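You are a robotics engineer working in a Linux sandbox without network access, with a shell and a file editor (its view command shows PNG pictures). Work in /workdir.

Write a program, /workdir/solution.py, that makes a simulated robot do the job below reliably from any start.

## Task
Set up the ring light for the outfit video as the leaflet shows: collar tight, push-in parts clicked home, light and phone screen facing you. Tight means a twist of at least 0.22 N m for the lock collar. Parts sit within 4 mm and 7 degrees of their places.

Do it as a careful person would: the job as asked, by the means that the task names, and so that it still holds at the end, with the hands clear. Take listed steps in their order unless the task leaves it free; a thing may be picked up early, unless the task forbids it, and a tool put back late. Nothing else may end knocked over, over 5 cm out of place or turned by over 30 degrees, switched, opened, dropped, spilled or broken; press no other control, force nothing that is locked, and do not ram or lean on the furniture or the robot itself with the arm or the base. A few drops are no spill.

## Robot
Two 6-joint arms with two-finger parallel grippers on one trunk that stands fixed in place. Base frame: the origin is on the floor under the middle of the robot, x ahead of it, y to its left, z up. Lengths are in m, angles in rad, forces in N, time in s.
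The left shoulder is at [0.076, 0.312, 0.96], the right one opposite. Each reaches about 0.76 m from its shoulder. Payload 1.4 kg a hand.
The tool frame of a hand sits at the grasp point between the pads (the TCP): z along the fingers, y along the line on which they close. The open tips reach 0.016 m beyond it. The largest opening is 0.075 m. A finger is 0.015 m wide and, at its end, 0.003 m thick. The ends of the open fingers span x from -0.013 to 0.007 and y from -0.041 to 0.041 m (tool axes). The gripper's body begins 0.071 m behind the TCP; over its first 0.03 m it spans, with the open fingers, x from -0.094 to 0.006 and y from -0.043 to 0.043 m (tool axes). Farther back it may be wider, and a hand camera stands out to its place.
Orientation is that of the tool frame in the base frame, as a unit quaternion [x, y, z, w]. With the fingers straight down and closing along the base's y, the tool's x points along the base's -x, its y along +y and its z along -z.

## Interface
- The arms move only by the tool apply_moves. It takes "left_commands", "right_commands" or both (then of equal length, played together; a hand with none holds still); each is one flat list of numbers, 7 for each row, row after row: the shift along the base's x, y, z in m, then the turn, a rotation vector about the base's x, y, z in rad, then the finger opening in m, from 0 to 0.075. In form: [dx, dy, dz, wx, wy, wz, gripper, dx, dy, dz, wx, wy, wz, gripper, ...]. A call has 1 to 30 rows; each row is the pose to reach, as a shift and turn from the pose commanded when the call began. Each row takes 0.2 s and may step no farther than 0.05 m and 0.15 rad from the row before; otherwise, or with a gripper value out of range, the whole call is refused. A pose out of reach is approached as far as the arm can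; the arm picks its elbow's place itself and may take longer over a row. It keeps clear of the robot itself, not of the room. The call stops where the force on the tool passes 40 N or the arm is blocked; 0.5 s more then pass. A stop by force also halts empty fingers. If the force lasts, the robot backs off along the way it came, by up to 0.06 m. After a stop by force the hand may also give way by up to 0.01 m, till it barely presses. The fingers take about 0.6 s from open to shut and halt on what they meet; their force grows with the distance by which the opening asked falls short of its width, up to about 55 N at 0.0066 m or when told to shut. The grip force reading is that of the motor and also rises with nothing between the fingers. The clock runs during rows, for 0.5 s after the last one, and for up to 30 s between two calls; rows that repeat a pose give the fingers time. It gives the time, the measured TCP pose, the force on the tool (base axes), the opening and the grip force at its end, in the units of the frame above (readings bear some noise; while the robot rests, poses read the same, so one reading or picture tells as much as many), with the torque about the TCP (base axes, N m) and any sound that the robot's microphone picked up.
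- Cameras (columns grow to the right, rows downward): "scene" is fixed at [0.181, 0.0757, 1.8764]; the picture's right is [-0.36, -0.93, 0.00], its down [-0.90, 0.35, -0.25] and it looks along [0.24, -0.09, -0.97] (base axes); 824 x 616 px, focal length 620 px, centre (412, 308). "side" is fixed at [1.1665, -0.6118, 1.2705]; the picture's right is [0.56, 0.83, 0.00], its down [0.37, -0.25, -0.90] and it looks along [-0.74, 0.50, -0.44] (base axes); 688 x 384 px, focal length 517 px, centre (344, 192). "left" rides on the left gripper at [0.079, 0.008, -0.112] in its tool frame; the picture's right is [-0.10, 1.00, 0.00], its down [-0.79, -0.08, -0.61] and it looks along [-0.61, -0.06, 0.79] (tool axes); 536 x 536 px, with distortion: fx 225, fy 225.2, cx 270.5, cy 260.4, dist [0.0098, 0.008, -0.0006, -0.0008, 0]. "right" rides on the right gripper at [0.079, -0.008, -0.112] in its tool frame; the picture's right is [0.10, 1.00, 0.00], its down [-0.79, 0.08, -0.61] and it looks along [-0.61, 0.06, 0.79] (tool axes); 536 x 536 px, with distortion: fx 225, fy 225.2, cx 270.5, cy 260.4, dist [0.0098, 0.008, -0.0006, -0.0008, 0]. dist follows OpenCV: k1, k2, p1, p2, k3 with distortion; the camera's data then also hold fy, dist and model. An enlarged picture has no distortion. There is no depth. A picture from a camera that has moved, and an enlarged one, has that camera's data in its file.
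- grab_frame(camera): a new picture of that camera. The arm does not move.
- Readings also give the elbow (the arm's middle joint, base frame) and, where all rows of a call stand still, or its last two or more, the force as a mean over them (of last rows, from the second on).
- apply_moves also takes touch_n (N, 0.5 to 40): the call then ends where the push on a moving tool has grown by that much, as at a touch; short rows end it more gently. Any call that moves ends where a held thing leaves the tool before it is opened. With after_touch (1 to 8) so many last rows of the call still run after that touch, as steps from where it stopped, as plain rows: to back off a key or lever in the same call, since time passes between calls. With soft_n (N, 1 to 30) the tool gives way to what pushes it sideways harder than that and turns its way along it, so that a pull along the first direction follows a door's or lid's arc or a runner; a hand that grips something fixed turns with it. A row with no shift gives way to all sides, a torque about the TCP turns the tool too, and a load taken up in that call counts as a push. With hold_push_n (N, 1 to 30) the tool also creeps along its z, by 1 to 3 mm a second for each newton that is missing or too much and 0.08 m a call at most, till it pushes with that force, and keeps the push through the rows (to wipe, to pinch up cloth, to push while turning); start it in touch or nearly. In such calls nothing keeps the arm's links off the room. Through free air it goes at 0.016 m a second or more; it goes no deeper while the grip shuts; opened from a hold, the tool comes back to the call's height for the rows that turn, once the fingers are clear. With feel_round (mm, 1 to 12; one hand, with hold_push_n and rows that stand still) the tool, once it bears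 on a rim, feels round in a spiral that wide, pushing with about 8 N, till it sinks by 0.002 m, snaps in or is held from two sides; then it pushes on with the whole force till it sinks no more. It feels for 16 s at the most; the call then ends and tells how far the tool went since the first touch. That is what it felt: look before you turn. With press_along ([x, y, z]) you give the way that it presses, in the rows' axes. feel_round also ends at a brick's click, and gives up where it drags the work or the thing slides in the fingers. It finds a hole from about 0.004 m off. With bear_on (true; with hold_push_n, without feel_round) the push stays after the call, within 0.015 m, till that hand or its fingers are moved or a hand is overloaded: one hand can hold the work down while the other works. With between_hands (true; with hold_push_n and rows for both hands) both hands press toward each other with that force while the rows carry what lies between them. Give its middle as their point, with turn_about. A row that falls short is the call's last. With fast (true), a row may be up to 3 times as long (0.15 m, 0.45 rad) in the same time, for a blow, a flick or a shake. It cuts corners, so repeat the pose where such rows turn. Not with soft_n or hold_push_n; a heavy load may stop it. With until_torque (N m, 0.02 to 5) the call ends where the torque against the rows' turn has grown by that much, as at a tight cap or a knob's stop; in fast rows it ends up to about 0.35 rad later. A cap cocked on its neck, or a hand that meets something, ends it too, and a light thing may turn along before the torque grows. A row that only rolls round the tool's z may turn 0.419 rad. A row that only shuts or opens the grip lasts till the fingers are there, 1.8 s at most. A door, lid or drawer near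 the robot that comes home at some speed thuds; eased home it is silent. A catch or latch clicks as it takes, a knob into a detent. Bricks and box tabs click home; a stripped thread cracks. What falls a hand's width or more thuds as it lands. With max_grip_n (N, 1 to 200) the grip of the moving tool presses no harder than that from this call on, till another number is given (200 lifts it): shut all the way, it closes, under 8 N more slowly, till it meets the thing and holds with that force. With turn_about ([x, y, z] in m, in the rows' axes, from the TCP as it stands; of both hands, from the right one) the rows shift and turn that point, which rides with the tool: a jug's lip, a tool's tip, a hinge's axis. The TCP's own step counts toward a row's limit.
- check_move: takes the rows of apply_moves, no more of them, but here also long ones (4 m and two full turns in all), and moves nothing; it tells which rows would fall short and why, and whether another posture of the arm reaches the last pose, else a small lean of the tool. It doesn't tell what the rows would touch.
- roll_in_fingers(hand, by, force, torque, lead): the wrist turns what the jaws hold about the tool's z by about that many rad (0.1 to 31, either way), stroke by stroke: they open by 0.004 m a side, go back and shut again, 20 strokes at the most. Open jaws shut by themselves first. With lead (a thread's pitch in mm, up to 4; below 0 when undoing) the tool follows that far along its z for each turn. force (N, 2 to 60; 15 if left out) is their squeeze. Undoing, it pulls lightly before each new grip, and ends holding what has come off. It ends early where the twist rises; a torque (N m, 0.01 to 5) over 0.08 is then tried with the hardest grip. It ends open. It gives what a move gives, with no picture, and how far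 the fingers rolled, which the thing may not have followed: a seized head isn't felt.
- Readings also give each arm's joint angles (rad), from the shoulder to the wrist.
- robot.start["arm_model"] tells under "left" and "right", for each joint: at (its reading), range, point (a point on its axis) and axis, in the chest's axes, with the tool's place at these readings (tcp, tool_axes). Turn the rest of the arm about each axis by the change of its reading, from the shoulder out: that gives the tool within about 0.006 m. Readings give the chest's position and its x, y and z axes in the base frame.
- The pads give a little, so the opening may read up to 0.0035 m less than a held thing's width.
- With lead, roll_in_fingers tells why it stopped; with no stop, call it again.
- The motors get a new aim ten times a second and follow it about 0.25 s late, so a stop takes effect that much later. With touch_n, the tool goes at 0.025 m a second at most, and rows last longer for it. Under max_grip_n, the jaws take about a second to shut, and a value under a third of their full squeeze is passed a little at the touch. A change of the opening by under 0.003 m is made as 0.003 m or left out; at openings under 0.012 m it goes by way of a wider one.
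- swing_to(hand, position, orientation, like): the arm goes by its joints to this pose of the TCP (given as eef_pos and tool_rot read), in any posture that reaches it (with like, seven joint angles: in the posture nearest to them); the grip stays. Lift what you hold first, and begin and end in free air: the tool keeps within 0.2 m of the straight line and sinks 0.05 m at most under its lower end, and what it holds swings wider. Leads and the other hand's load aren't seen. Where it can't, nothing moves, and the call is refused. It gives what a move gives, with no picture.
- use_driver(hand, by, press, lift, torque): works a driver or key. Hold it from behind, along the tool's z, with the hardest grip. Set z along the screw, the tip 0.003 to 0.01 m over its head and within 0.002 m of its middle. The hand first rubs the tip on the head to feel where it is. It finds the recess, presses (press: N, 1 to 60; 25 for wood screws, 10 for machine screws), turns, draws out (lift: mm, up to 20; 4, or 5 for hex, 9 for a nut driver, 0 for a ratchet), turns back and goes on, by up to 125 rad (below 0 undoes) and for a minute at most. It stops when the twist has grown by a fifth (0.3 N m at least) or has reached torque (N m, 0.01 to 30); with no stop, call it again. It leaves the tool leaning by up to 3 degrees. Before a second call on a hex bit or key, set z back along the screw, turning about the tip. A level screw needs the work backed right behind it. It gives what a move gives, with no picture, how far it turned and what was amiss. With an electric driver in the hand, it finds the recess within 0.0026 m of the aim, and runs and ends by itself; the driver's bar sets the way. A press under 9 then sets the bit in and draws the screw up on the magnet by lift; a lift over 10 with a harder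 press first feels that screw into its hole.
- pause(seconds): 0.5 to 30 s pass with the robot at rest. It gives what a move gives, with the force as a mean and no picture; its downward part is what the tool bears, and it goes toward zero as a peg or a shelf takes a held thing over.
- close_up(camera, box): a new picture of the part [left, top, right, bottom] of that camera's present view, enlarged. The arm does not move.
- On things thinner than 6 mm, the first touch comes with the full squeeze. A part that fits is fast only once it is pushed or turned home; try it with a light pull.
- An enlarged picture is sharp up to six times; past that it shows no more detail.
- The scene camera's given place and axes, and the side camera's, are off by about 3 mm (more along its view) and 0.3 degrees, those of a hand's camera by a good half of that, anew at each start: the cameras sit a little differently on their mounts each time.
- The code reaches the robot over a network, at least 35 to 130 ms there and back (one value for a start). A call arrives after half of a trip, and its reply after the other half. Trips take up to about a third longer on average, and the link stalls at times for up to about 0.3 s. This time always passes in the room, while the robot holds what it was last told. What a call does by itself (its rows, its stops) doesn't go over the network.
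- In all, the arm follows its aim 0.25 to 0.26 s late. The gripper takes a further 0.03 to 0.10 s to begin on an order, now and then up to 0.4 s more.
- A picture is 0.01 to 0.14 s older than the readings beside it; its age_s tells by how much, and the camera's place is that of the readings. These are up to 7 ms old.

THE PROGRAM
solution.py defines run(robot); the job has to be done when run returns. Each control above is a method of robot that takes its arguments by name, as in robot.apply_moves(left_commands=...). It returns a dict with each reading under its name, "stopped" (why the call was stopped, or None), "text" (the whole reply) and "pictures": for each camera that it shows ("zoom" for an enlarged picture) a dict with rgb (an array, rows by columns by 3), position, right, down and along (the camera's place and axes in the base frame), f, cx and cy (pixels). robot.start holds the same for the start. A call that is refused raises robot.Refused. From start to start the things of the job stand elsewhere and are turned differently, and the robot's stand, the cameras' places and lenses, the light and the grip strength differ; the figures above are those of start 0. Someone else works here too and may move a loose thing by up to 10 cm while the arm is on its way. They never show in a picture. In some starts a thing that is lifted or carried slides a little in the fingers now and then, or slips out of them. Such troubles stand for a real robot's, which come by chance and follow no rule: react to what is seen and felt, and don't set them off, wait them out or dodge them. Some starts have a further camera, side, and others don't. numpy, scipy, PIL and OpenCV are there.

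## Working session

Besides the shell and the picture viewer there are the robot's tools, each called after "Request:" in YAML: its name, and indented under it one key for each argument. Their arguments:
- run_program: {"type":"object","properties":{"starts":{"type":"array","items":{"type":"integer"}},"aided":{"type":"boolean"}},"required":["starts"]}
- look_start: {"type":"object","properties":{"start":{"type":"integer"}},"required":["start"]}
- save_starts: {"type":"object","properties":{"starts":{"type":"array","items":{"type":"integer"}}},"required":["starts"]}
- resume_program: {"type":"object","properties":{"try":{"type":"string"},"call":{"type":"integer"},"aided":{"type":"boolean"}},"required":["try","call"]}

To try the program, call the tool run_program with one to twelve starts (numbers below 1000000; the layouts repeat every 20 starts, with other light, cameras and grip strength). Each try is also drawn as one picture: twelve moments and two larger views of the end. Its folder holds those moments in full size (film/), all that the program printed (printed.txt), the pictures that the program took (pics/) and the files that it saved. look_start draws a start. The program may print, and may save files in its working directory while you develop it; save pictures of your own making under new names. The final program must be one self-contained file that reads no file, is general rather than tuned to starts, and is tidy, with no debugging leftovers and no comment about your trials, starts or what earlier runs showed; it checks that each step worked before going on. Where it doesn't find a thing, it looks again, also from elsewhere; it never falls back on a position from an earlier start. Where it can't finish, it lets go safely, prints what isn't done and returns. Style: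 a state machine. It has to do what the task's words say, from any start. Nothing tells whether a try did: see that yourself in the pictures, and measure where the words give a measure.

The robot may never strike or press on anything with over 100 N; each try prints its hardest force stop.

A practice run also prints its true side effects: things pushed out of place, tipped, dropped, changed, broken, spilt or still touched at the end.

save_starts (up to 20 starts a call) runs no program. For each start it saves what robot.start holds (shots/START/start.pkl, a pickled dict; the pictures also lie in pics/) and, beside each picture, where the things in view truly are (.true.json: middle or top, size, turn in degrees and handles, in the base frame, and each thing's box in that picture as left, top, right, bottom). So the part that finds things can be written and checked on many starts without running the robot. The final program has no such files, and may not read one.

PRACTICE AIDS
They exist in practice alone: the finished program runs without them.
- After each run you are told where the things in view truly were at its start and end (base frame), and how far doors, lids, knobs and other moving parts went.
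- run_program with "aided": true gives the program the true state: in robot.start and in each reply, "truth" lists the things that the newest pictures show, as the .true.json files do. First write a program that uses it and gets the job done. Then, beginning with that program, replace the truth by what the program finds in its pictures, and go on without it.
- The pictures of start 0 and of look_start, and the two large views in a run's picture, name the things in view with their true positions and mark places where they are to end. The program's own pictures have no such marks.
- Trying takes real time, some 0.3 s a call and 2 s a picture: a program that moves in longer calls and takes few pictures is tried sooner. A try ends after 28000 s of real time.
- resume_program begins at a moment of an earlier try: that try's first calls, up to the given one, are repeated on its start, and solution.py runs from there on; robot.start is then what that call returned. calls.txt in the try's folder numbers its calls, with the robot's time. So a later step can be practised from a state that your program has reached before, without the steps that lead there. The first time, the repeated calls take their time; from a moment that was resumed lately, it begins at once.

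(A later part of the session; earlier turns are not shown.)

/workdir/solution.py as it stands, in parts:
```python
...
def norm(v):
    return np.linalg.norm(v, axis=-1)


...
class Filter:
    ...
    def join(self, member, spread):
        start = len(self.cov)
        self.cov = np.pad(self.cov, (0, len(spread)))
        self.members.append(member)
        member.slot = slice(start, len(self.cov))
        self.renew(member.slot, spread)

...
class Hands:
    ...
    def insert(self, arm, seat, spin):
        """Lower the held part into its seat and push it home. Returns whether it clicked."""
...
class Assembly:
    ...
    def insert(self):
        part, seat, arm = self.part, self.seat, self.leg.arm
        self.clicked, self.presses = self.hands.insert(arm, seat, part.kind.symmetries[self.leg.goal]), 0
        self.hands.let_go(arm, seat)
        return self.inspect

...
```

Request:
run_program:
  starts: [133,134,140,142,144,149,151,153,154,157,158,170]

```text
start 133: the program ran to its end; ended at 1145 s after 702 calls; force stops 0; side effects: none; picture: runs/052_start133/film.png
truly, at the start (base frame, m): light stand base middle [0.503, -0.053, 0.793], turned 10.0 degrees; shutter remote middle [0.438, -0.408, 0.755], turned 7.0 degrees; crossbar middle [0.327, 0.274, 0.75], turned -87.0 degrees; phone middle [0.426, 0.353, 0.8], turned -87.0 degrees; battery pack middle [0.504, -0.221, 0.742], turned 174.0 degrees; battery pack middle [0.35, -0.342, 0.742], turned -152.0 degrees; dimmer knob middle [0.571, -0.219, 0.738], turned 30.0 degrees; lock collar middle [0.314, -0.13, 0.737], turned 129.0 degrees; ring light middle [0.548, 0.314, 0.82], turned -87.0 degrees; phone cradle middle [0.432, 0.223, 0.768], turned -87.0 degrees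; microphone middle [0.494, -0.331, 0.74], turned 57.0 degrees; microphone windshield middle [0.633, -0.313, 0.746], turned 83.0 degrees; beige felt board middle [0.461, 0.009, 0.731], turned -87.0 degrees
truly, at the end (base frame, m): light stand base middle [0.424, -0.042, 0.793], turned -85.0 degrees; shutter remote middle [0.397, -0.143, 0.771], turned -85.0 degrees; crossbar middle [0.468, -0.038, 0.817], turned -85.0 degrees; phone middle [0.456, 0.097, 0.905], turned -84.0 degrees; battery pack middle [0.38, 0.046, 0.759], turned -84.0 degrees; battery pack middle [0.386, -0.021, 0.759], turned -86.0 degrees; dimmer knob middle [0.391, -0.087, 0.755], turned 101.0 degrees; lock collar middle [0.469, -0.038, 0.824], turned 94.0 degrees; ring light middle [0.469, -0.038, 0.932], turned -85.0 degrees; phone cradle middle [0.457, 0.096, 0.855], turned -84.0 degrees; microphone middle [0.481, -0.172, 0.855], turned -66.0 degrees; microphone windshield middle [0.481, -0.172, 0.885], turned -67.0 degrees; floral shorts middle [0.409, 0.569, 0.754], its own corners (two of the hem, then the upper outer ends) [[0.399, 0.523, 0.721], [0.528, 0.532, 0.721], [0.528, 0.636, 0.725], [0.379, 0.662, 0.722]], the middle of its top edge [0.485, 0.589, 0.721], 18% lying open
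The stand is set up.

start 134: the program ran to its end; ended at 1276 s after 759 calls; force stops 0; side effects: none; picture: runs/052_start134/film.png
truly, at the start (base frame, m): light stand base middle [0.515, -0.021, 0.793], turned -8.0 degrees; shutter remote middle [0.419, -0.207, 0.755], turned 54.0 degrees; crossbar middle [0.415, 0.296, 0.75], turned -83.0 degrees; phone middle [0.507, 0.393, 0.8], turned -92.0 degrees; battery pack middle [0.376, -0.298, 0.742], turned -49.0 degrees; battery pack middle [0.625, -0.151, 0.742], turned 90.0 degrees; dimmer knob middle [0.415, -0.368, 0.738], turned 65.0 degrees; lock collar middle [0.559, -0.341, 0.737], turned 6.0 degrees; ring light middle [0.625, 0.344, 0.82], turned -92.0 degrees; phone cradle middle [0.503, 0.263, 0.768], turned -92.0 degrees; microphone middle [0.563, -0.495, 0.731], turned 121.0 degrees; microphone windshield middle [0.538, -0.275, 0.747], turned -124.0 degrees; beige felt board middle [0.515, 0.047, 0.731], turned -92.0 degrees
truly, at the end (base frame, m): light stand base middle [0.447, -0.034, 0.793], turned -92.0 degrees; shutter remote middle [0.408, -0.131, 0.771], turned -92.0 degrees; crossbar middle [0.491, -0.035, 0.817], turned -92.0 degrees; phone middle [0.495, 0.101, 0.905], turned -91.0 degrees; battery pack middle [0.412, -0.01, 0.759], turned 89.0 degrees; battery pack middle [0.414, 0.059, 0.758], turned 88.0 degrees; dimmer knob middle [0.41, -0.075, 0.755], turned 135.0 degrees; lock collar middle [0.492, -0.036, 0.824], turned -14.0 degrees; ring light middle [0.492, -0.036, 0.932], turned -92.0 degrees; phone cradle middle [0.496, 0.1, 0.855], turned -91.0 degrees; microphone middle [0.487, -0.17, 0.855], turned 12.0 degrees; microphone windshield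 middle [0.487, -0.17, 0.885], turned 110.0 degrees
The stand is set up.

start 140: the program ran to its end; ended at 1311 s after 789 calls; force stops 0; side effects: none; picture: runs/052_start140/film.png
truly, at the start (base frame, m): light stand base middle [0.545, 0.0, 0.793], turned -90.0 degrees; shutter remote middle [0.517, -0.205, 0.755], turned 151.0 degrees; crossbar middle [0.411, 0.218, 0.749], turned -97.0 degrees; phone middle [0.485, 0.345, 0.8], turned -90.0 degrees; battery pack middle [0.351, -0.205, 0.742], turned -176.0 degrees; battery pack middle [0.424, -0.313, 0.742], turned 6.0 degrees; dimmer knob middle [0.473, -0.453, 0.729], turned 111.0 degrees; lock collar middle [0.576, -0.414, 0.737], turned 168.0 degrees; ring light middle [0.605, 0.3, 0.82], turned -90.0 degrees; phone cradle middle [0.486, 0.215, 0.768], turned -90.0 degrees; microphone middle [0.654, -0.147, 0.74], turned -107.0 degrees; microphone windshield middle [0.587, -0.35, 0.747], turned -20.0 degrees; beige felt board middle [0.505, 0.0, 0.731], turned -90.0 degrees
truly, at the end (base frame, m): light stand base middle [0.432, -0.111, 0.793], turned -90.0 degrees; shutter remote middle [0.396, -0.209, 0.771], turned -90.0 degrees; crossbar middle [0.476, -0.111, 0.817], turned -90.0 degrees; phone middle [0.475, 0.024, 0.905], turned -89.0 degrees; battery pack middle [0.396, -0.088, 0.759], turned -90.0 degrees; battery pack middle [0.395, -0.02, 0.758], turned 90.0 degrees; dimmer knob middle [0.396, -0.154, 0.755], turned -106.0 degrees; lock collar middle [0.477, -0.111, 0.824], turned -125.0 degrees; ring light middle [0.477, -0.111, 0.932], turned -90.0 degrees; phone cradle middle [0.476, 0.024, 0.855], turned -89.0 degrees; microphone middle [0.477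, -0.246, 0.855], turned 124.0 degrees; microphone windshield middle [0.477, -0.246, 0.885], turned 128.0 degrees
The stand is set up.

start 142: the program ran to its end; ended at 1342 s after 883 calls; force stops 2, the hardest at 40 N; side effects: none; picture: runs/052_start142/film.png
truly, at the start (base frame, m): light stand base middle [0.568, -0.028, 0.793], turned 84.0 degrees; shutter remote middle [0.518, -0.27, 0.755], turned 30.0 degrees; crossbar middle [0.363, 0.024, 0.745], turned 75.0 degrees; phone middle [0.515, 0.307, 0.8], turned -93.0 degrees; battery pack middle [0.416, -0.253, 0.742], turned -175.0 degrees; battery pack middle [0.402, -0.356, 0.742], turned 80.0 degrees; dimmer knob middle [0.326, -0.347, 0.734], turned -30.0 degrees; lock collar middle [0.509, -0.483, 0.736], turned 127.0 degrees; ring light middle [0.633, 0.256, 0.82], turned -93.0 degrees; phone cradle middle [0.509, 0.177, 0.768], turned -93.0 degrees; microphone middle [0.697, -0.26, 0.731], turned 29.0 degrees; microphone windshield middle [0.53, -0.343, 0.747], turned -74.0 degrees; beige felt board middle [0.517, -0.039, 0.731], turned -93.0 degrees
truly, at the end (base frame, m): light stand base middle [0.447, -0.067, 0.793], turned -94.0 degrees; shutter remote middle [0.404, -0.162, 0.771], turned -94.0 degrees; crossbar middle [0.491, -0.07, 0.817], turned -93.0 degrees; phone middle [0.499, 0.066, 0.905], turned -92.0 degrees; battery pack middle [0.417, 0.027, 0.759], turned -94.0 degrees; battery pack middle [0.412, -0.041, 0.759], turned 86.0 degrees; dimmer knob middle [0.408, -0.106, 0.755], turned 124.0 degrees; lock collar middle [0.492, -0.07, 0.824], turned -116.0 degrees; ring light middle [0.492, -0.07, 0.932], turned -93.0 degrees; phone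 cradle middle [0.5, 0.065, 0.855], turned -93.0 degrees; microphone middle [0.483, -0.205, 0.855], turned 87.0 degrees; microphone windshield middle [0.483, -0.205, 0.885], turned 112.0 degrees; floral shorts middle [0.459, 0.519, 0.754], its own corners (two of the hem, then the upper outer ends) [[0.449, 0.473, 0.721], [0.578, 0.482, 0.721], [0.578, 0.586, 0.725], [0.429, 0.612, 0.722]], the middle of its top edge [0.535, 0.539, 0.721], 18% lying open
The stand is set up.

start 144: the program ran to its end; ended at 1115 s after 660 calls; force stops 0; side effects: none; picture: runs/052_start144/film.png
truly, at the start (base frame, m): light stand base middle [0.495, 0.0, 0.793], turned -90.0 degrees; shutter remote middle [0.327, -0.32, 0.755], turned -30.0 degrees; crossbar middle [0.338, 0.123, 0.748], turned 107.0 degrees; phone middle [0.435, 0.345, 0.8], turned -90.0 degrees; battery pack middle [0.414, -0.451, 0.74], turned 54.0 degrees; battery pack middle [0.497, -0.357, 0.742], turned 101.0 degrees; dimmer knob middle [0.265, -0.186, 0.729], turned -138.0 degrees; lock collar middle [0.331, -0.39, 0.737], turned -89.0 degrees; ring light middle [0.555, 0.3, 0.82], turned -90.0 degrees; phone cradle middle [0.436, 0.215, 0.768], turned -90.0 degrees; microphone middle [0.611, -0.158, 0.74], turned 170.0 degrees; microphone windshield middle [0.595, -0.288, 0.747], turned 113.0 degrees; beige felt board middle [0.455, 0.0, 0.731], turned -90.0 degrees; floral shorts middle [0.409, 0.569, 0.754], its own corners (two of the hem, then the upper outer ends) [[0.399, 0.523, 0.721], [0.528, 0.532, 0.721], [0.528, 0.636, 0.725], [0.379, 0.662, 0.722]], the middle of its top edge [0.485, 0.589, 0.721], 18% lying open
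truly, at the end (base frame, m): light stand base middle [0.415, -0.076, 0.793], turned -89.0 degrees; shutter remote middle [0.38, -0.174, 0.771], turned -89.0 degrees; crossbar middle [0.459, -0.075, 0.817], turned -89.0 degrees; phone middle [0.456, 0.061, 0.905], turned -88.0 degrees; battery pack middle [0.378, -0.053, 0.759], turned 92.0 degrees; battery pack middle [0.377, 0.015, 0.759], turned 91.0 degrees; dimmer knob middle [0.38, -0.119, 0.755], turned -44.0 degrees; lock collar middle [0.46, -0.075, 0.824], turned -121.0 degrees; ring light middle [0.46, -0.075, 0.932], turned -90.0 degrees; phone cradle middle [0.457, 0.06, 0.855], turned -88.0 degrees; microphone middle [0.462, -0.21, 0.855], turned -79.0 degrees; microphone windshield middle [0.462, -0.21, 0.885], turned -156.0 degrees; floral shorts middle [0.409, 0.569, 0.754], its own corners (two of the hem, then the upper outer ends) [[0.399, 0.523, 0.721], [0.528, 0.532, 0.721], [0.528, 0.636, 0.725], [0.379, 0.662, 0.722]], the middle of its top edge [0.485, 0.589, 0.721], 18% lying open
Setback: the right arm cannot reach there.
Setback: the right arm finds no clear way.
The stand is set up.

start 149: the program ran to its end; ended at 1397 s after 883 calls; force stops 0; side effects: none; picture: runs/052_start149/film.png
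truly, at the start (base frame, m): light stand base middle [0.55, 0.063, 0.792], turned 1.0 degrees; shutter remote middle [0.342, -0.333, 0.755], turned -171.0 degrees; crossbar middle [0.365, 0.265, 0.75], turned -90.0 degrees; phone middle [0.467, 0.34, 0.8], turned -90.0 degrees; battery pack middle [0.465, -0.191, 0.742], turned 19.0 degrees; battery pack middle [0.354, -0.396, 0.742], turned 166.0 degrees; dimmer knob middle [0.478, -0.332, 0.738], turned 91.0 degrees; lock collar middle [0.579, -0.144, 0.737], turned 128.0 degrees; ring light middle [0.587, 0.296, 0.82], turned -90.0 degrees; phone cradle middle [0.468, 0.21, 0.768], turned -90.0 degrees; microphone middle [0.561, -0.382, 0.74], turned 177.0 degrees; microphone windshield middle [0.615, -0.492, 0.738], turned 157.0 degrees; beige felt board middle [0.489, -0.005, 0.731], turned -90.0 degrees; floral shorts middle [0.459, 0.569, 0.754], its own corners (two of the hem, then the upper outer ends) [[0.449, 0.523, 0.721], [0.578, 0.532, 0.721], [0.578, 0.636, 0.725], [0.429, 0.662, 0.722]], the middle of its top edge [0.535, 0.589, 0.721], 18% lying open
truly, at the end (base frame, m): light stand base middle [0.42, -0.084, 0.793], turned -93.0 degrees; shutter remote middle [0.381, -0.18, 0.771], turned -93.0 degrees; crossbar middle [0.465, -0.086, 0.817], turned -93.0 degrees; phone middle [0.471, 0.05, 0.905], turned -92.0 degrees; battery pack middle [0.388, 0.01, 0.759], turned 87.0 degrees; battery pack middle [0.385, -0.058, 0.758], turned -93.0 degrees; dimmer knob middle [0.382, -0.124, 0.755], turned 19.0 degrees; lock collar middle [0.465, -0.086, 0.824], turned 146.0 degrees; ring light middle [0.466, -0.086, 0.932], turned -93.0 degrees; phone cradle middle [0.472, 0.049, 0.855], turned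 -92.0 degrees; microphone middle [0.459, -0.221, 0.855], turned -122.0 degrees; microphone windshield middle [0.459, -0.221, 0.885], turned -146.0 degrees; floral shorts middle [0.459, 0.569, 0.754], its own corners (two of the hem, then the upper outer ends) [[0.449, 0.523, 0.721], [0.578, 0.532, 0.721], [0.578, 0.636, 0.725], [0.429, 0.662, 0.722]], the middle of its top edge [0.535, 0.589, 0.721], 18% lying open
The stand is set up.

start 151: the program ran to its end; ended at 1186 s after 743 calls; force stops 0; side effects: none; picture: runs/052_start151/film.png
truly, at the start (base frame, m): light stand base middle [0.506, -0.062, 0.793], turned -18.0 degrees; shutter remote middle [0.438, -0.209, 0.755], turned 170.0 degrees; crossbar middle [0.322, 0.283, 0.733], turned 89.0 degrees; phone middle [0.485, 0.345, 0.8], turned -90.0 degrees; battery pack middle [0.686, -0.267, 0.739], turned 113.0 degrees; battery pack middle [0.513, -0.308, 0.742], turned -178.0 degrees; dimmer knob middle [0.653, -0.204, 0.738], turned -158.0 degrees; lock collar middle [0.549, -0.394, 0.737], turned -122.0 degrees; ring light middle [0.605, 0.3, 0.82], turned -90.0 degrees; phone cradle middle [0.486, 0.215, 0.768], turned -90.0 degrees; microphone middle [0.316, -0.258, 0.731], turned 111.0 degrees; microphone windshield middle [0.456, -0.52, 0.738], turned 66.0 degrees; beige felt board middle [0.505, 0.0, 0.731], turned -90.0 degrees
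truly, at the end (base frame, m): light stand base middle [0.437, -0.038, 0.793], turned -92.0 degrees; shutter remote middle [0.397, -0.135, 0.771], turned -92.0 degrees; crossbar middle [0.482, -0.04, 0.817], turned -92.0 degrees; phone middle [0.486, 0.096, 0.905], turned -91.0 degrees; battery pack middle [0.402, -0.013, 0.759], turned 86.0 degrees; battery pack middle [0.405, 0.055, 0.759], turned -92.0 degrees; dimmer knob middle [0.4, -0.079, 0.755], turned -154.0 degrees; lock collar middle [0.482, -0.04, 0.824], turned -79.0 degrees; ring light middle [0.483, -0.04, 0.932], turned -92.0 degrees; phone cradle middle [0.487, 0.095, 0.855], turned -91.0 degrees; microphone middle [0.476, -0.175, 0.855], turned 152.0 degrees; microphone windshield middle [0.476, -0.175, 0.885], turned -113.0 degrees
The stand is set up.

start 153: the program ran to its end; ended at 1101 s after 731 calls; force stops 1, the hardest at 40 N; side effects: none; picture: runs/052_start153/film.png
truly, at the start (base frame, m): light stand base middle [0.503, -0.053, 0.793], turned 10.0 degrees; shutter remote middle [0.438, -0.408, 0.755], turned 7.0 degrees; crossbar middle [0.327, 0.274, 0.75], turned -87.0 degrees; phone middle [0.426, 0.353, 0.8], turned -87.0 degrees; battery pack middle [0.504, -0.221, 0.742], turned 174.0 degrees; battery pack middle [0.35, -0.342, 0.742], turned -152.0 degrees; dimmer knob middle [0.571, -0.219, 0.738], turned 30.0 degrees; lock collar middle [0.314, -0.13, 0.737], turned 129.0 degrees; ring light middle [0.548, 0.314, 0.82], turned -87.0 degrees; phone cradle middle [0.432, 0.223, 0.768], turned -87.0 degrees; microphone middle [0.494, -0.331, 0.74], turned 57.0 degrees; microphone windshield middle [0.633, -0.313, 0.746], turned 83.0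 degrees; beige felt board middle [0.461, 0.009, 0.731], turned -87.0 degrees
truly, at the end (base frame, m): light stand base middle [0.393, -0.048, 0.793], turned -88.0 degrees; shutter remote middle [0.36, -0.148, 0.771], turned -89.0 degrees; crossbar middle [0.438, -0.046, 0.817], turned -88.0 degrees; phone middle [0.431, 0.089, 0.905], turned -88.0 degrees; battery pack middle [0.356, -0.025, 0.759], turned -88.0 degrees; battery pack middle [0.354, 0.043, 0.759], turned -87.0 degrees; dimmer knob middle [0.358, -0.091, 0.755], turned 98.0 degrees; lock collar middle [0.438, -0.047, 0.824], turned 60.0 degrees; ring light middle [0.439, -0.047, 0.932], turned -88.0 degrees; phone cradle middle [0.432, 0.088, 0.855], turned -88.0 degrees; microphone middle [0.443, -0.181, 0.855], turned -62.0 degrees; microphone windshield middle [0.443, -0.181, 0.885], turned -68.0 degrees; floral shorts middle [0.409, 0.569, 0.754], its own corners (two of the hem, then the upper outer ends) [[0.399, 0.523, 0.721], [0.528, 0.532, 0.721], [0.528, 0.636, 0.725], [0.379, 0.662, 0.722]], the middle of its top edge [0.485, 0.589, 0.721], 18% lying open
The stand is set up.

start 154: the program ran to its end; ended at 1259 s after 765 calls; force stops 0; side effects: none; picture: runs/052_start154/film.png
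truly, at the start (base frame, m): light stand base middle [0.515, -0.021, 0.793], turned -8.0 degrees; shutter remote middle [0.419, -0.207, 0.755], turned 54.0 degrees; crossbar middle [0.415, 0.296, 0.75], turned -83.0 degrees; phone middle [0.507, 0.393, 0.8], turned -92.0 degrees; battery pack middle [0.376, -0.298, 0.742], turned -49.0 degrees; battery pack middle [0.625, -0.151, 0.742], turned 90.0 degrees; dimmer knob middle [0.415, -0.368, 0.738], turned 65.0 degrees; lock collar middle [0.559, -0.341, 0.737], turned 6.0 degrees; ring light middle [0.625, 0.344, 0.82], turned -92.0 degrees; phone cradle middle [0.503, 0.263, 0.768], turned -92.0 degrees; microphone middle [0.563, -0.495, 0.731], turned 121.0 degrees; microphone windshield middle [0.538, -0.275, 0.747], turned -124.0 degrees; floral shorts middle [0.459, 0.619, 0.754], its own corners (two of the hem, then the upper outer ends) [[0.449, 0.573, 0.721], [0.578, 0.582, 0.721], [0.578, 0.686, 0.725], [0.429, 0.712, 0.722]], the middle of its top edge [0.535, 0.639, 0.721], 18% lying open; beige felt board middle [0.515, 0.047, 0.731], turned -92.0 degrees
truly, at the end (base frame, m): light stand base middle [0.429, -0.111, 0.793], turned -93.0 degrees; shutter remote middle [0.388, -0.207, 0.771], turned -93.0 degrees; crossbar middle [0.474, -0.113, 0.817], turned -93.0 degrees; phone middle [0.482, 0.023, 0.905], turned -93.0 degrees; battery pack middle [0.398, -0.017, 0.758], turned 88.0 degrees; battery pack middle [0.395, -0.085, 0.759], turned 87.0 degrees; dimmer knob middle [0.391, -0.151, 0.755], turned 145.0 degrees; lock collar middle [0.474, -0.113, 0.824], turned 47.0 degrees; ring light middle [0.475, -0.113, 0.932], turned -93.0 degrees; phone cradle middle [0.482, 0.022, 0.855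], turned -93.0 degrees; microphone middle [0.466, -0.248, 0.855], turned 9.0 degrees; microphone windshield middle [0.466, -0.248, 0.885], turned -98.0 degrees
The stand is set up.

start 157: the program ran to its end; ended at 1306 s after 834 calls; force stops 0; side effects: none; picture: runs/052_start157/film.png
truly, at the start (base frame, m): light stand base middle [0.492, -0.043, 0.792], turned -178.0 degrees; shutter remote middle [0.672, -0.389, 0.755], turned -83.0 degrees; crossbar middle [0.433, 0.22, 0.75], turned -90.0 degrees; phone middle [0.535, 0.295, 0.8], turned -90.0 degrees; battery pack middle [0.577, -0.508, 0.738], turned -87.0 degrees; battery pack middle [0.448, -0.202, 0.742], turned 176.0 degrees; dimmer knob middle [0.366, -0.324, 0.729], turned 151.0 degrees; lock collar middle [0.725, -0.266, 0.735], turned -148.0 degrees; ring light middle [0.655, 0.25, 0.82], turned -90.0 degrees; phone cradle middle [0.536, 0.165, 0.768], turned -90.0 degrees; microphone middle [0.715, -0.33, 0.74], turned -16.0 degrees; microphone windshield middle [0.454, -0.42, 0.747], turned -50.0 degrees; beige felt board middle [0.555, -0.05, 0.731], turned -90.0 degrees; floral shorts middle [0.509, 0.519, 0.754], its own corners (two of the hem, then the upper outer ends) [[0.499, 0.473, 0.721], [0.628, 0.482, 0.721], [0.628, 0.586, 0.725], [0.479, 0.612, 0.722]], the middle of its top edge [0.585, 0.539, 0.721], 18% lying open
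truly, at the end (base frame, m): light stand base middle [0.487, -0.1, 0.793], turned -90.0 degrees; shutter remote middle [0.45, -0.197, 0.771], turned -90.0 degrees; crossbar middle [0.532, -0.1, 0.817], turned -91.0 degrees; phone middle [0.533, 0.035, 0.905], turned -90.0 degrees; battery pack middle [0.451, -0.076, 0.76], turned -90.0 degrees; battery pack middle [0.452, -0.008, 0.758], turned -91.0 degrees; dimmer knob middle [0.451, -0.142, 0.755], turned -131.0 degrees; lock collar middle [0.532, -0.1, 0.824], turned -142.0 degrees; ring light middle [0.533, -0.1, 0.932], turned -89.0 degrees; phone cradle middle [0.534, 0.035, 0.855], turned -90.0 degrees; microphone middle [0.53, -0.235, 0.855], turned -103.0 degrees; microphone windshield middle [0.53, -0.235, 0.885], turned 115.0 degrees
The stand is set up.

start 158: the program ran to its end; ended at 1242 s after 763 calls; force stops 0; side effects: none; picture: runs/052_start158/film.png
truly, at the start (base frame, m): light stand base middle [0.535, -0.096, 0.793], turned -89.0 degrees; shutter remote middle [0.762, -0.326, 0.746], turned -93.0 degrees; crossbar middle [0.419, 0.015, 0.742], turned -87.0 degrees; phone middle [0.47, 0.248, 0.8], turned -89.0 degrees; battery pack middle [0.592, -0.476, 0.742], turned 52.0 degrees; battery pack middle [0.474, -0.413, 0.742], turned 163.0 degrees; dimmer knob middle [0.315, -0.32, 0.733], turned 93.0 degrees; lock collar middle [0.411, -0.502, 0.737], turned 112.0 degrees; ring light middle [0.591, 0.205, 0.82], turned -89.0 degrees; phone cradle middle [0.472, 0.118, 0.768], turned -89.0 degrees; microphone middle [0.533, -0.275, 0.74], turned -35.0 degrees; microphone windshield middle [0.449, -0.272, 0.747], turned 144.0 degrees; beige felt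 board middle [0.495, -0.096, 0.731], turned -89.0 degrees
truly, at the end (base frame, m): light stand base middle [0.427, -0.122, 0.793], turned -89.0 degrees; shutter remote middle [0.391, -0.221, 0.771], turned -90.0 degrees; crossbar middle [0.471, -0.121, 0.817], turned -90.0 degrees; phone middle [0.47, 0.015, 0.905], turned -89.0 degrees; battery pack middle [0.391, -0.098, 0.758], turned 90.0 degrees; battery pack middle [0.39, -0.03, 0.758], turned 91.0 degrees; dimmer knob middle [0.391, -0.164, 0.755], turned -34.0 degrees; lock collar middle [0.472, -0.121, 0.824], turned -176.0 degrees; ring light middle [0.472, -0.121, 0.932], turned -89.0 degrees; phone cradle middle [0.471, 0.014, 0.855], turned -89.0 degrees; microphone middle [0.472, -0.256, 0.855], turned 103.0 degrees; microphone windshield middle [0.472, -0.256, 0.885], turned 118.0 degrees; floral shorts middle [0.459, 0.469, 0.754], its own corners (two of the hem, then the upper outer ends) [[0.449, 0.423, 0.721], [0.578, 0.432, 0.721], [0.578, 0.536, 0.725], [0.429, 0.562, 0.722]], the middle of its top edge [0.535, 0.489, 0.721], 18% lying open
The stand is set up.

start 170: the program ran to its end; ended at 1196 s after 712 calls; force stops 0; side effects: none; picture: runs/052_start170/film.png
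truly, at the start (base frame, m): light stand base middle [0.545, -0.05, 0.793], turned -90.0 degrees; shutter remote middle [0.57, -0.394, 0.755], turned 36.0 degrees; crossbar middle [0.414, 0.003, 0.746], turned 96.0 degrees; phone middle [0.485, 0.295, 0.8], turned -90.0 degrees; battery pack middle [0.321, -0.305, 0.738], turned 3.0 degrees; battery pack middle [0.654, -0.255, 0.742], turned 10.0 degrees; dimmer knob middle [0.386, -0.203, 0.738], turned 149.0 degrees; lock collar middle [0.46, -0.378, 0.737], turned 178.0 degrees; ring light middle [0.605, 0.25, 0.82], turned -90.0 degrees; phone cradle middle [0.486, 0.165, 0.768], turned -90.0 degrees; microphone middle [0.508, -0.473, 0.74], turned 151.0 degrees; microphone windshield middle [0.389, -0.258, 0.747], turned -69.0 degrees; beige felt board middle [0.505, -0.05, 0.731], turned -90.0 degrees
truly, at the end (base frame, m): light stand base middle [0.44, -0.075, 0.793], turned -91.0 degrees; shutter remote middle [0.402, -0.173, 0.771], turned -92.0 degrees; crossbar middle [0.484, -0.076, 0.817], turned -91.0 degrees; phone middle [0.486, 0.06, 0.905], turned -91.0 degrees; battery pack middle [0.406, 0.017, 0.758], turned -91.0 degrees; battery pack middle [0.404, -0.051, 0.759], turned 89.0 degrees; dimmer knob middle [0.403, -0.117, 0.755], turned 85.0 degrees; lock collar middle [0.485, -0.076, 0.824], turned -117.0 degrees; ring light middle [0.485, -0.076, 0.932], turned -90.0 degrees; phone cradle middle [0.486, 0.059, 0.855], turned -91.0 degrees; microphone middle [0.483, -0.211, 0.855], turned -77.0 degrees; microphone windshield middle [0.483, -0.211, 0.885], turned 171.0 degrees; floral shorts middle [0.459, 0.519, 0.754], its own corners (two of the hem, then the upper outer ends)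 [[0.449, 0.473, 0.721], [0.578, 0.482, 0.721], [0.577, 0.586, 0.725], [0.429, 0.612, 0.722]], the middle of its top edge [0.535, 0.539, 0.721], 18% lying open
The stand is set up.
```

```bash
cd /workdir; md5sum solution.py runs/052_start*/solution.py | awk '{print $1}' | sort | uniq -c; grep -n "open(\|log(\|pickle\|truth" solution.py | grep -v "np.log("; cat > /tmp/v.py <<'E'
import numpy as np,re,sys
sys.path.insert(0,'/tmp')
# base, remote, bar, phone, bat, bat, knob, collar, ring, cradle, mic, shield: true end poses from run 052's reply
D={133:'424 -42 793 -85;397 -143 771 -85;468 -38 817 -85;456 97 905 -84;380 46 759 -84;386 -21 759 -86;391 -87 755 0;469 -38 824 0;469 -38 932 -85;457 96 855 -84;481 -172 855 0;481 -172 885 0',
134:'447 -34 793 -92;408 -131 771 -92;491 -35 817 -92;495 101 905 -91;414 59 758 88;412 -10 759 89;410 -75 755 0;492 -36 824 0;492 -36 932 -92;496 100 855 -91;487 -170 855 0;487 -170 885 0',
140:'432 -111 793 -90;396 -209 771 -90;476 -111 817 -90;475 24 905 -89;395 -20 758 90;396 -88 759 -90;396 -154 755 0;477 -111 824 0;477 -111 932 -90;476 24 855 -89;477 -246 855 0;477 -246 885 0',
142:'447 -67 793 -94;404 -162 771 -94;491 -70 817 -93;499 66 905 -92;417 27 759 -94;412 -41 759 86;408 -106 755 0;492 -70 824 0;492 -70 932 -93;500 65 855 -93;483 -205 855 0;483 -205 885 0',
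144:'415 -76 793 -89;380 -174 771 -89;459 -75 817 -89;456 61 905 -88;377 15 759 91;378 -53 759 92;380 -119 755 0;460 -75 824 0;460 -75 932 -90;457 60 855 -88;462 -210 855 0;462 -210 885 0',
149:'420 -84 793 -93;381 -180 771 -93;465 -86 817 -93;471 50 905 -92;388 10 759 87;385 -58 758 -93;382 -124 755 0;465 -86 824 0;466 -86 932 -93;472 49 855 -92;459 -221 855 0;459 -221 885 0',
151:'437 -38 793 -92;397 -135 771 -92;482 -40 817 -92;486 96 905 -91;405 55 759 -92;402 -13 759 86;400 -79 755 0;482 -40 824 0;483 -40 932 -92;487 95 855 -91;476 -175 855 0;476 -175 885 0',
153:'393 -48 793 -88;360 -148 771 -89;438 -46 817 -88;431 89 905 -88;354 43 759 -87;356 -25 759 -88;358 -91 755 0;438 -47 824 0;439 -47 932 -88;432 88 855 -88;443 -181 855 0;443 -181 885 0',
154:'429 -111 793 -93;388 -207 771 -93;474 -113 817 -93;482 23 905 -93;398 -17 758 88;395 -85 759 87;391 -151 755 0;474 -113 824 0;475 -113 932 -93;482 22 855 -93;466 -248 855 0;466 -248 885 0',
157:'487 -100 793 -90;450 -197 771 -90;532 -100 817 -91;533 35 905 -90;452 -8 758 -91;451 -76 760 -90;451 -142 755 0;532 -100 824 0;533 -100 932 -89;534 35 855 -90;530 -235 855 0;530 -235 885 0',
158:'427 -122 793 -89;391 -221 771 -90;471 -121 817 -90;470 15 905 -89;390 -30 758 91;391 -98 758 90;391 -164 755 0;472 -121 824 0;472 -121 932 -89;471 14 855 -89;472 -256 855 0;472 -256 885 0',
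170:'440 -75 793 -91;402 -173 771 -92;484 -76 817 -91;486 60 905 -91;406 17 758 -91;404 -51 759 89;403 -117 755 0;485 -76 824 0;485 -76 932 -90;486 59 855 -91;483 -211 855 0;483 -211 885 0'}
N='remote bar phone bat1 bat2 knob collar ring cradle mic shield'.split()
G=np.array([(98,-36,771),(0,45,817),(-135.6,44.5,905),(-92,-36,759),(-24,-36,759),(42,-36,755),(0,45,824),(0,45,932),(-135,45.5,855),(135,45,855),(135,45,885)])
for s,t in D.items():
    A=np.array([r.split() for r in t.split(';')],float);y=np.radians(A[0,3]);R=np.array([[np.cos(y),-np.sin(y)],[np.sin(y),np.cos(y)]])
    e=np.linalg.norm(np.c_[(A[1:,:2]-A[0,:2])@R,A[1:,2]]-G,axis=1);a=[abs((A[i,3]-A[0,3]+90)%180-90) for i in (1,2,3,4,5,8,9)]
    q=''.join('c' if 'close_up' in l else 'm' for l in open(f'/workdir/runs/052_start{s}/calls.txt'))
    n=max(m.group().count('c') for m in re.finditer(r'(cm{5,22}){5,}',q))
    print(s,'worst %.1f mm (%s)'%(e.max(),N[e.argmax()]),'worst turn %.0f deg'%max(a),'stand off front %.0f deg'%abs(A[0,3]+90),'collar strokes ~',n)
E
python /tmp/v.py; python -c "
import cv2,numpy as np,glob
ims=[]
for d in sorted(glob.glob('/workdir/runs/052_start*')):
    im=cv2.imread(sorted(glob.glob(d+'/film/*'))[-1]);im=cv2.resize(im,(480,360),interpolation=cv2.INTER_AREA);cv2.putText(im,d[-3:],(4,24),0,.8,(0,255,255),2);ims.append(im)
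cv2.imwrite('/tmp/p.png',np.vstack([np.hstack(ims[i:i+4]) for i in (0,4,8)]))"
```

```text
     13 ac2c380e55b48eeed09b0b126e9a5f6c
133 worst 0.8 mm (bar) worst turn 1 deg stand off front 5 deg collar strokes ~ 16
134 worst 1.6 mm (phone) worst turn 1 deg stand off front 2 deg collar strokes ~ 16
140 worst 1.7 mm (bat1) worst turn 1 deg stand off front 0 deg collar strokes ~ 16
142 worst 2.0 mm (phone) worst turn 2 deg stand off front 4 deg collar strokes ~ 15
144 worst 1.3 mm (phone) worst turn 1 deg stand off front 1 deg collar strokes ~ 16
149 worst 2.1 mm (remote) worst turn 1 deg stand off front 3 deg collar strokes ~ 16
151 worst 1.4 mm (mic) worst turn 2 deg stand off front 2 deg collar strokes ~ 17
153 worst 1.8 mm (cradle) worst turn 1 deg stand off front 2 deg collar strokes ~ 16
154 worst 1.7 mm (phone) worst turn 1 deg stand off front 3 deg collar strokes ~ 16
157 worst 2.0 mm (mic) worst turn 1 deg stand off front 0 deg collar strokes ~ 19
158 worst 2.4 mm (mic) worst turn 1 deg stand off front 1 deg collar strokes ~ 16
170 worst 1.9 mm (cradle) worst turn 1 deg stand off front 1 deg collar strokes ~ 16
```

View /tmp/p.png

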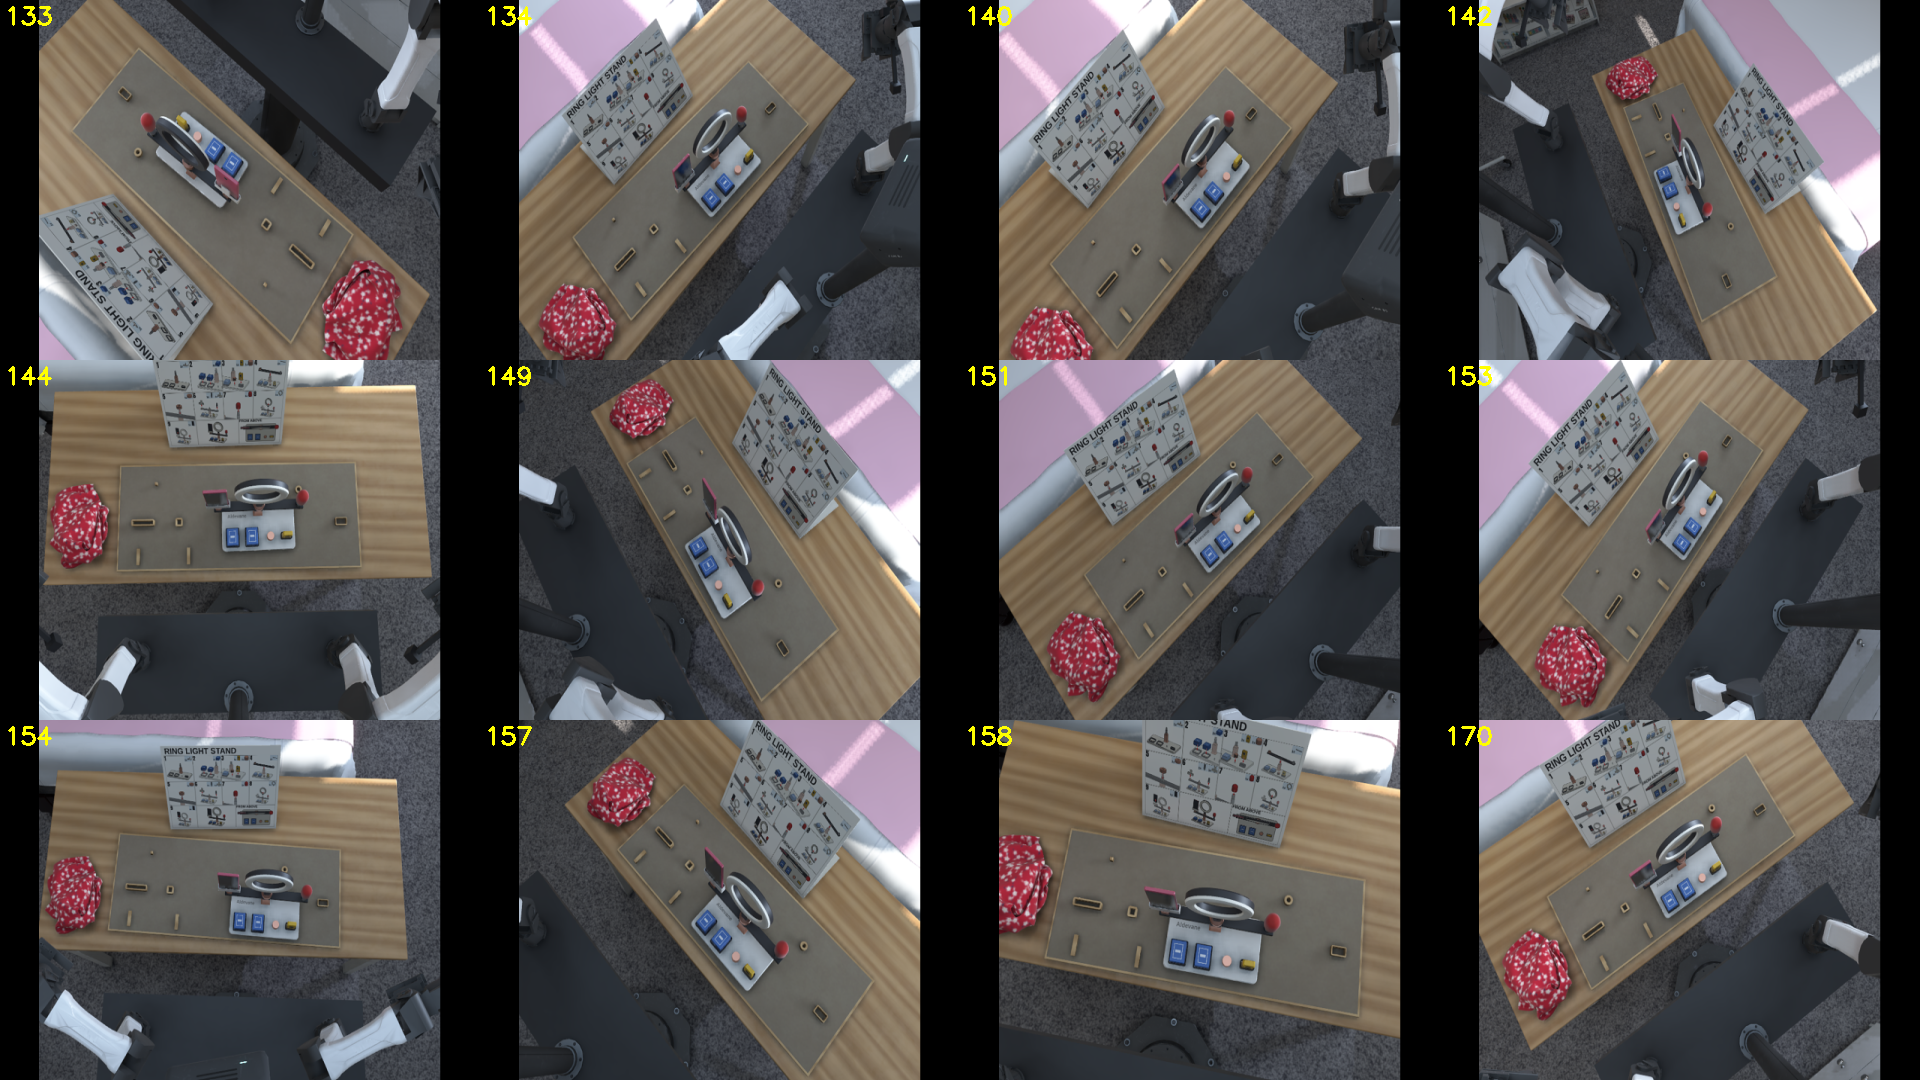

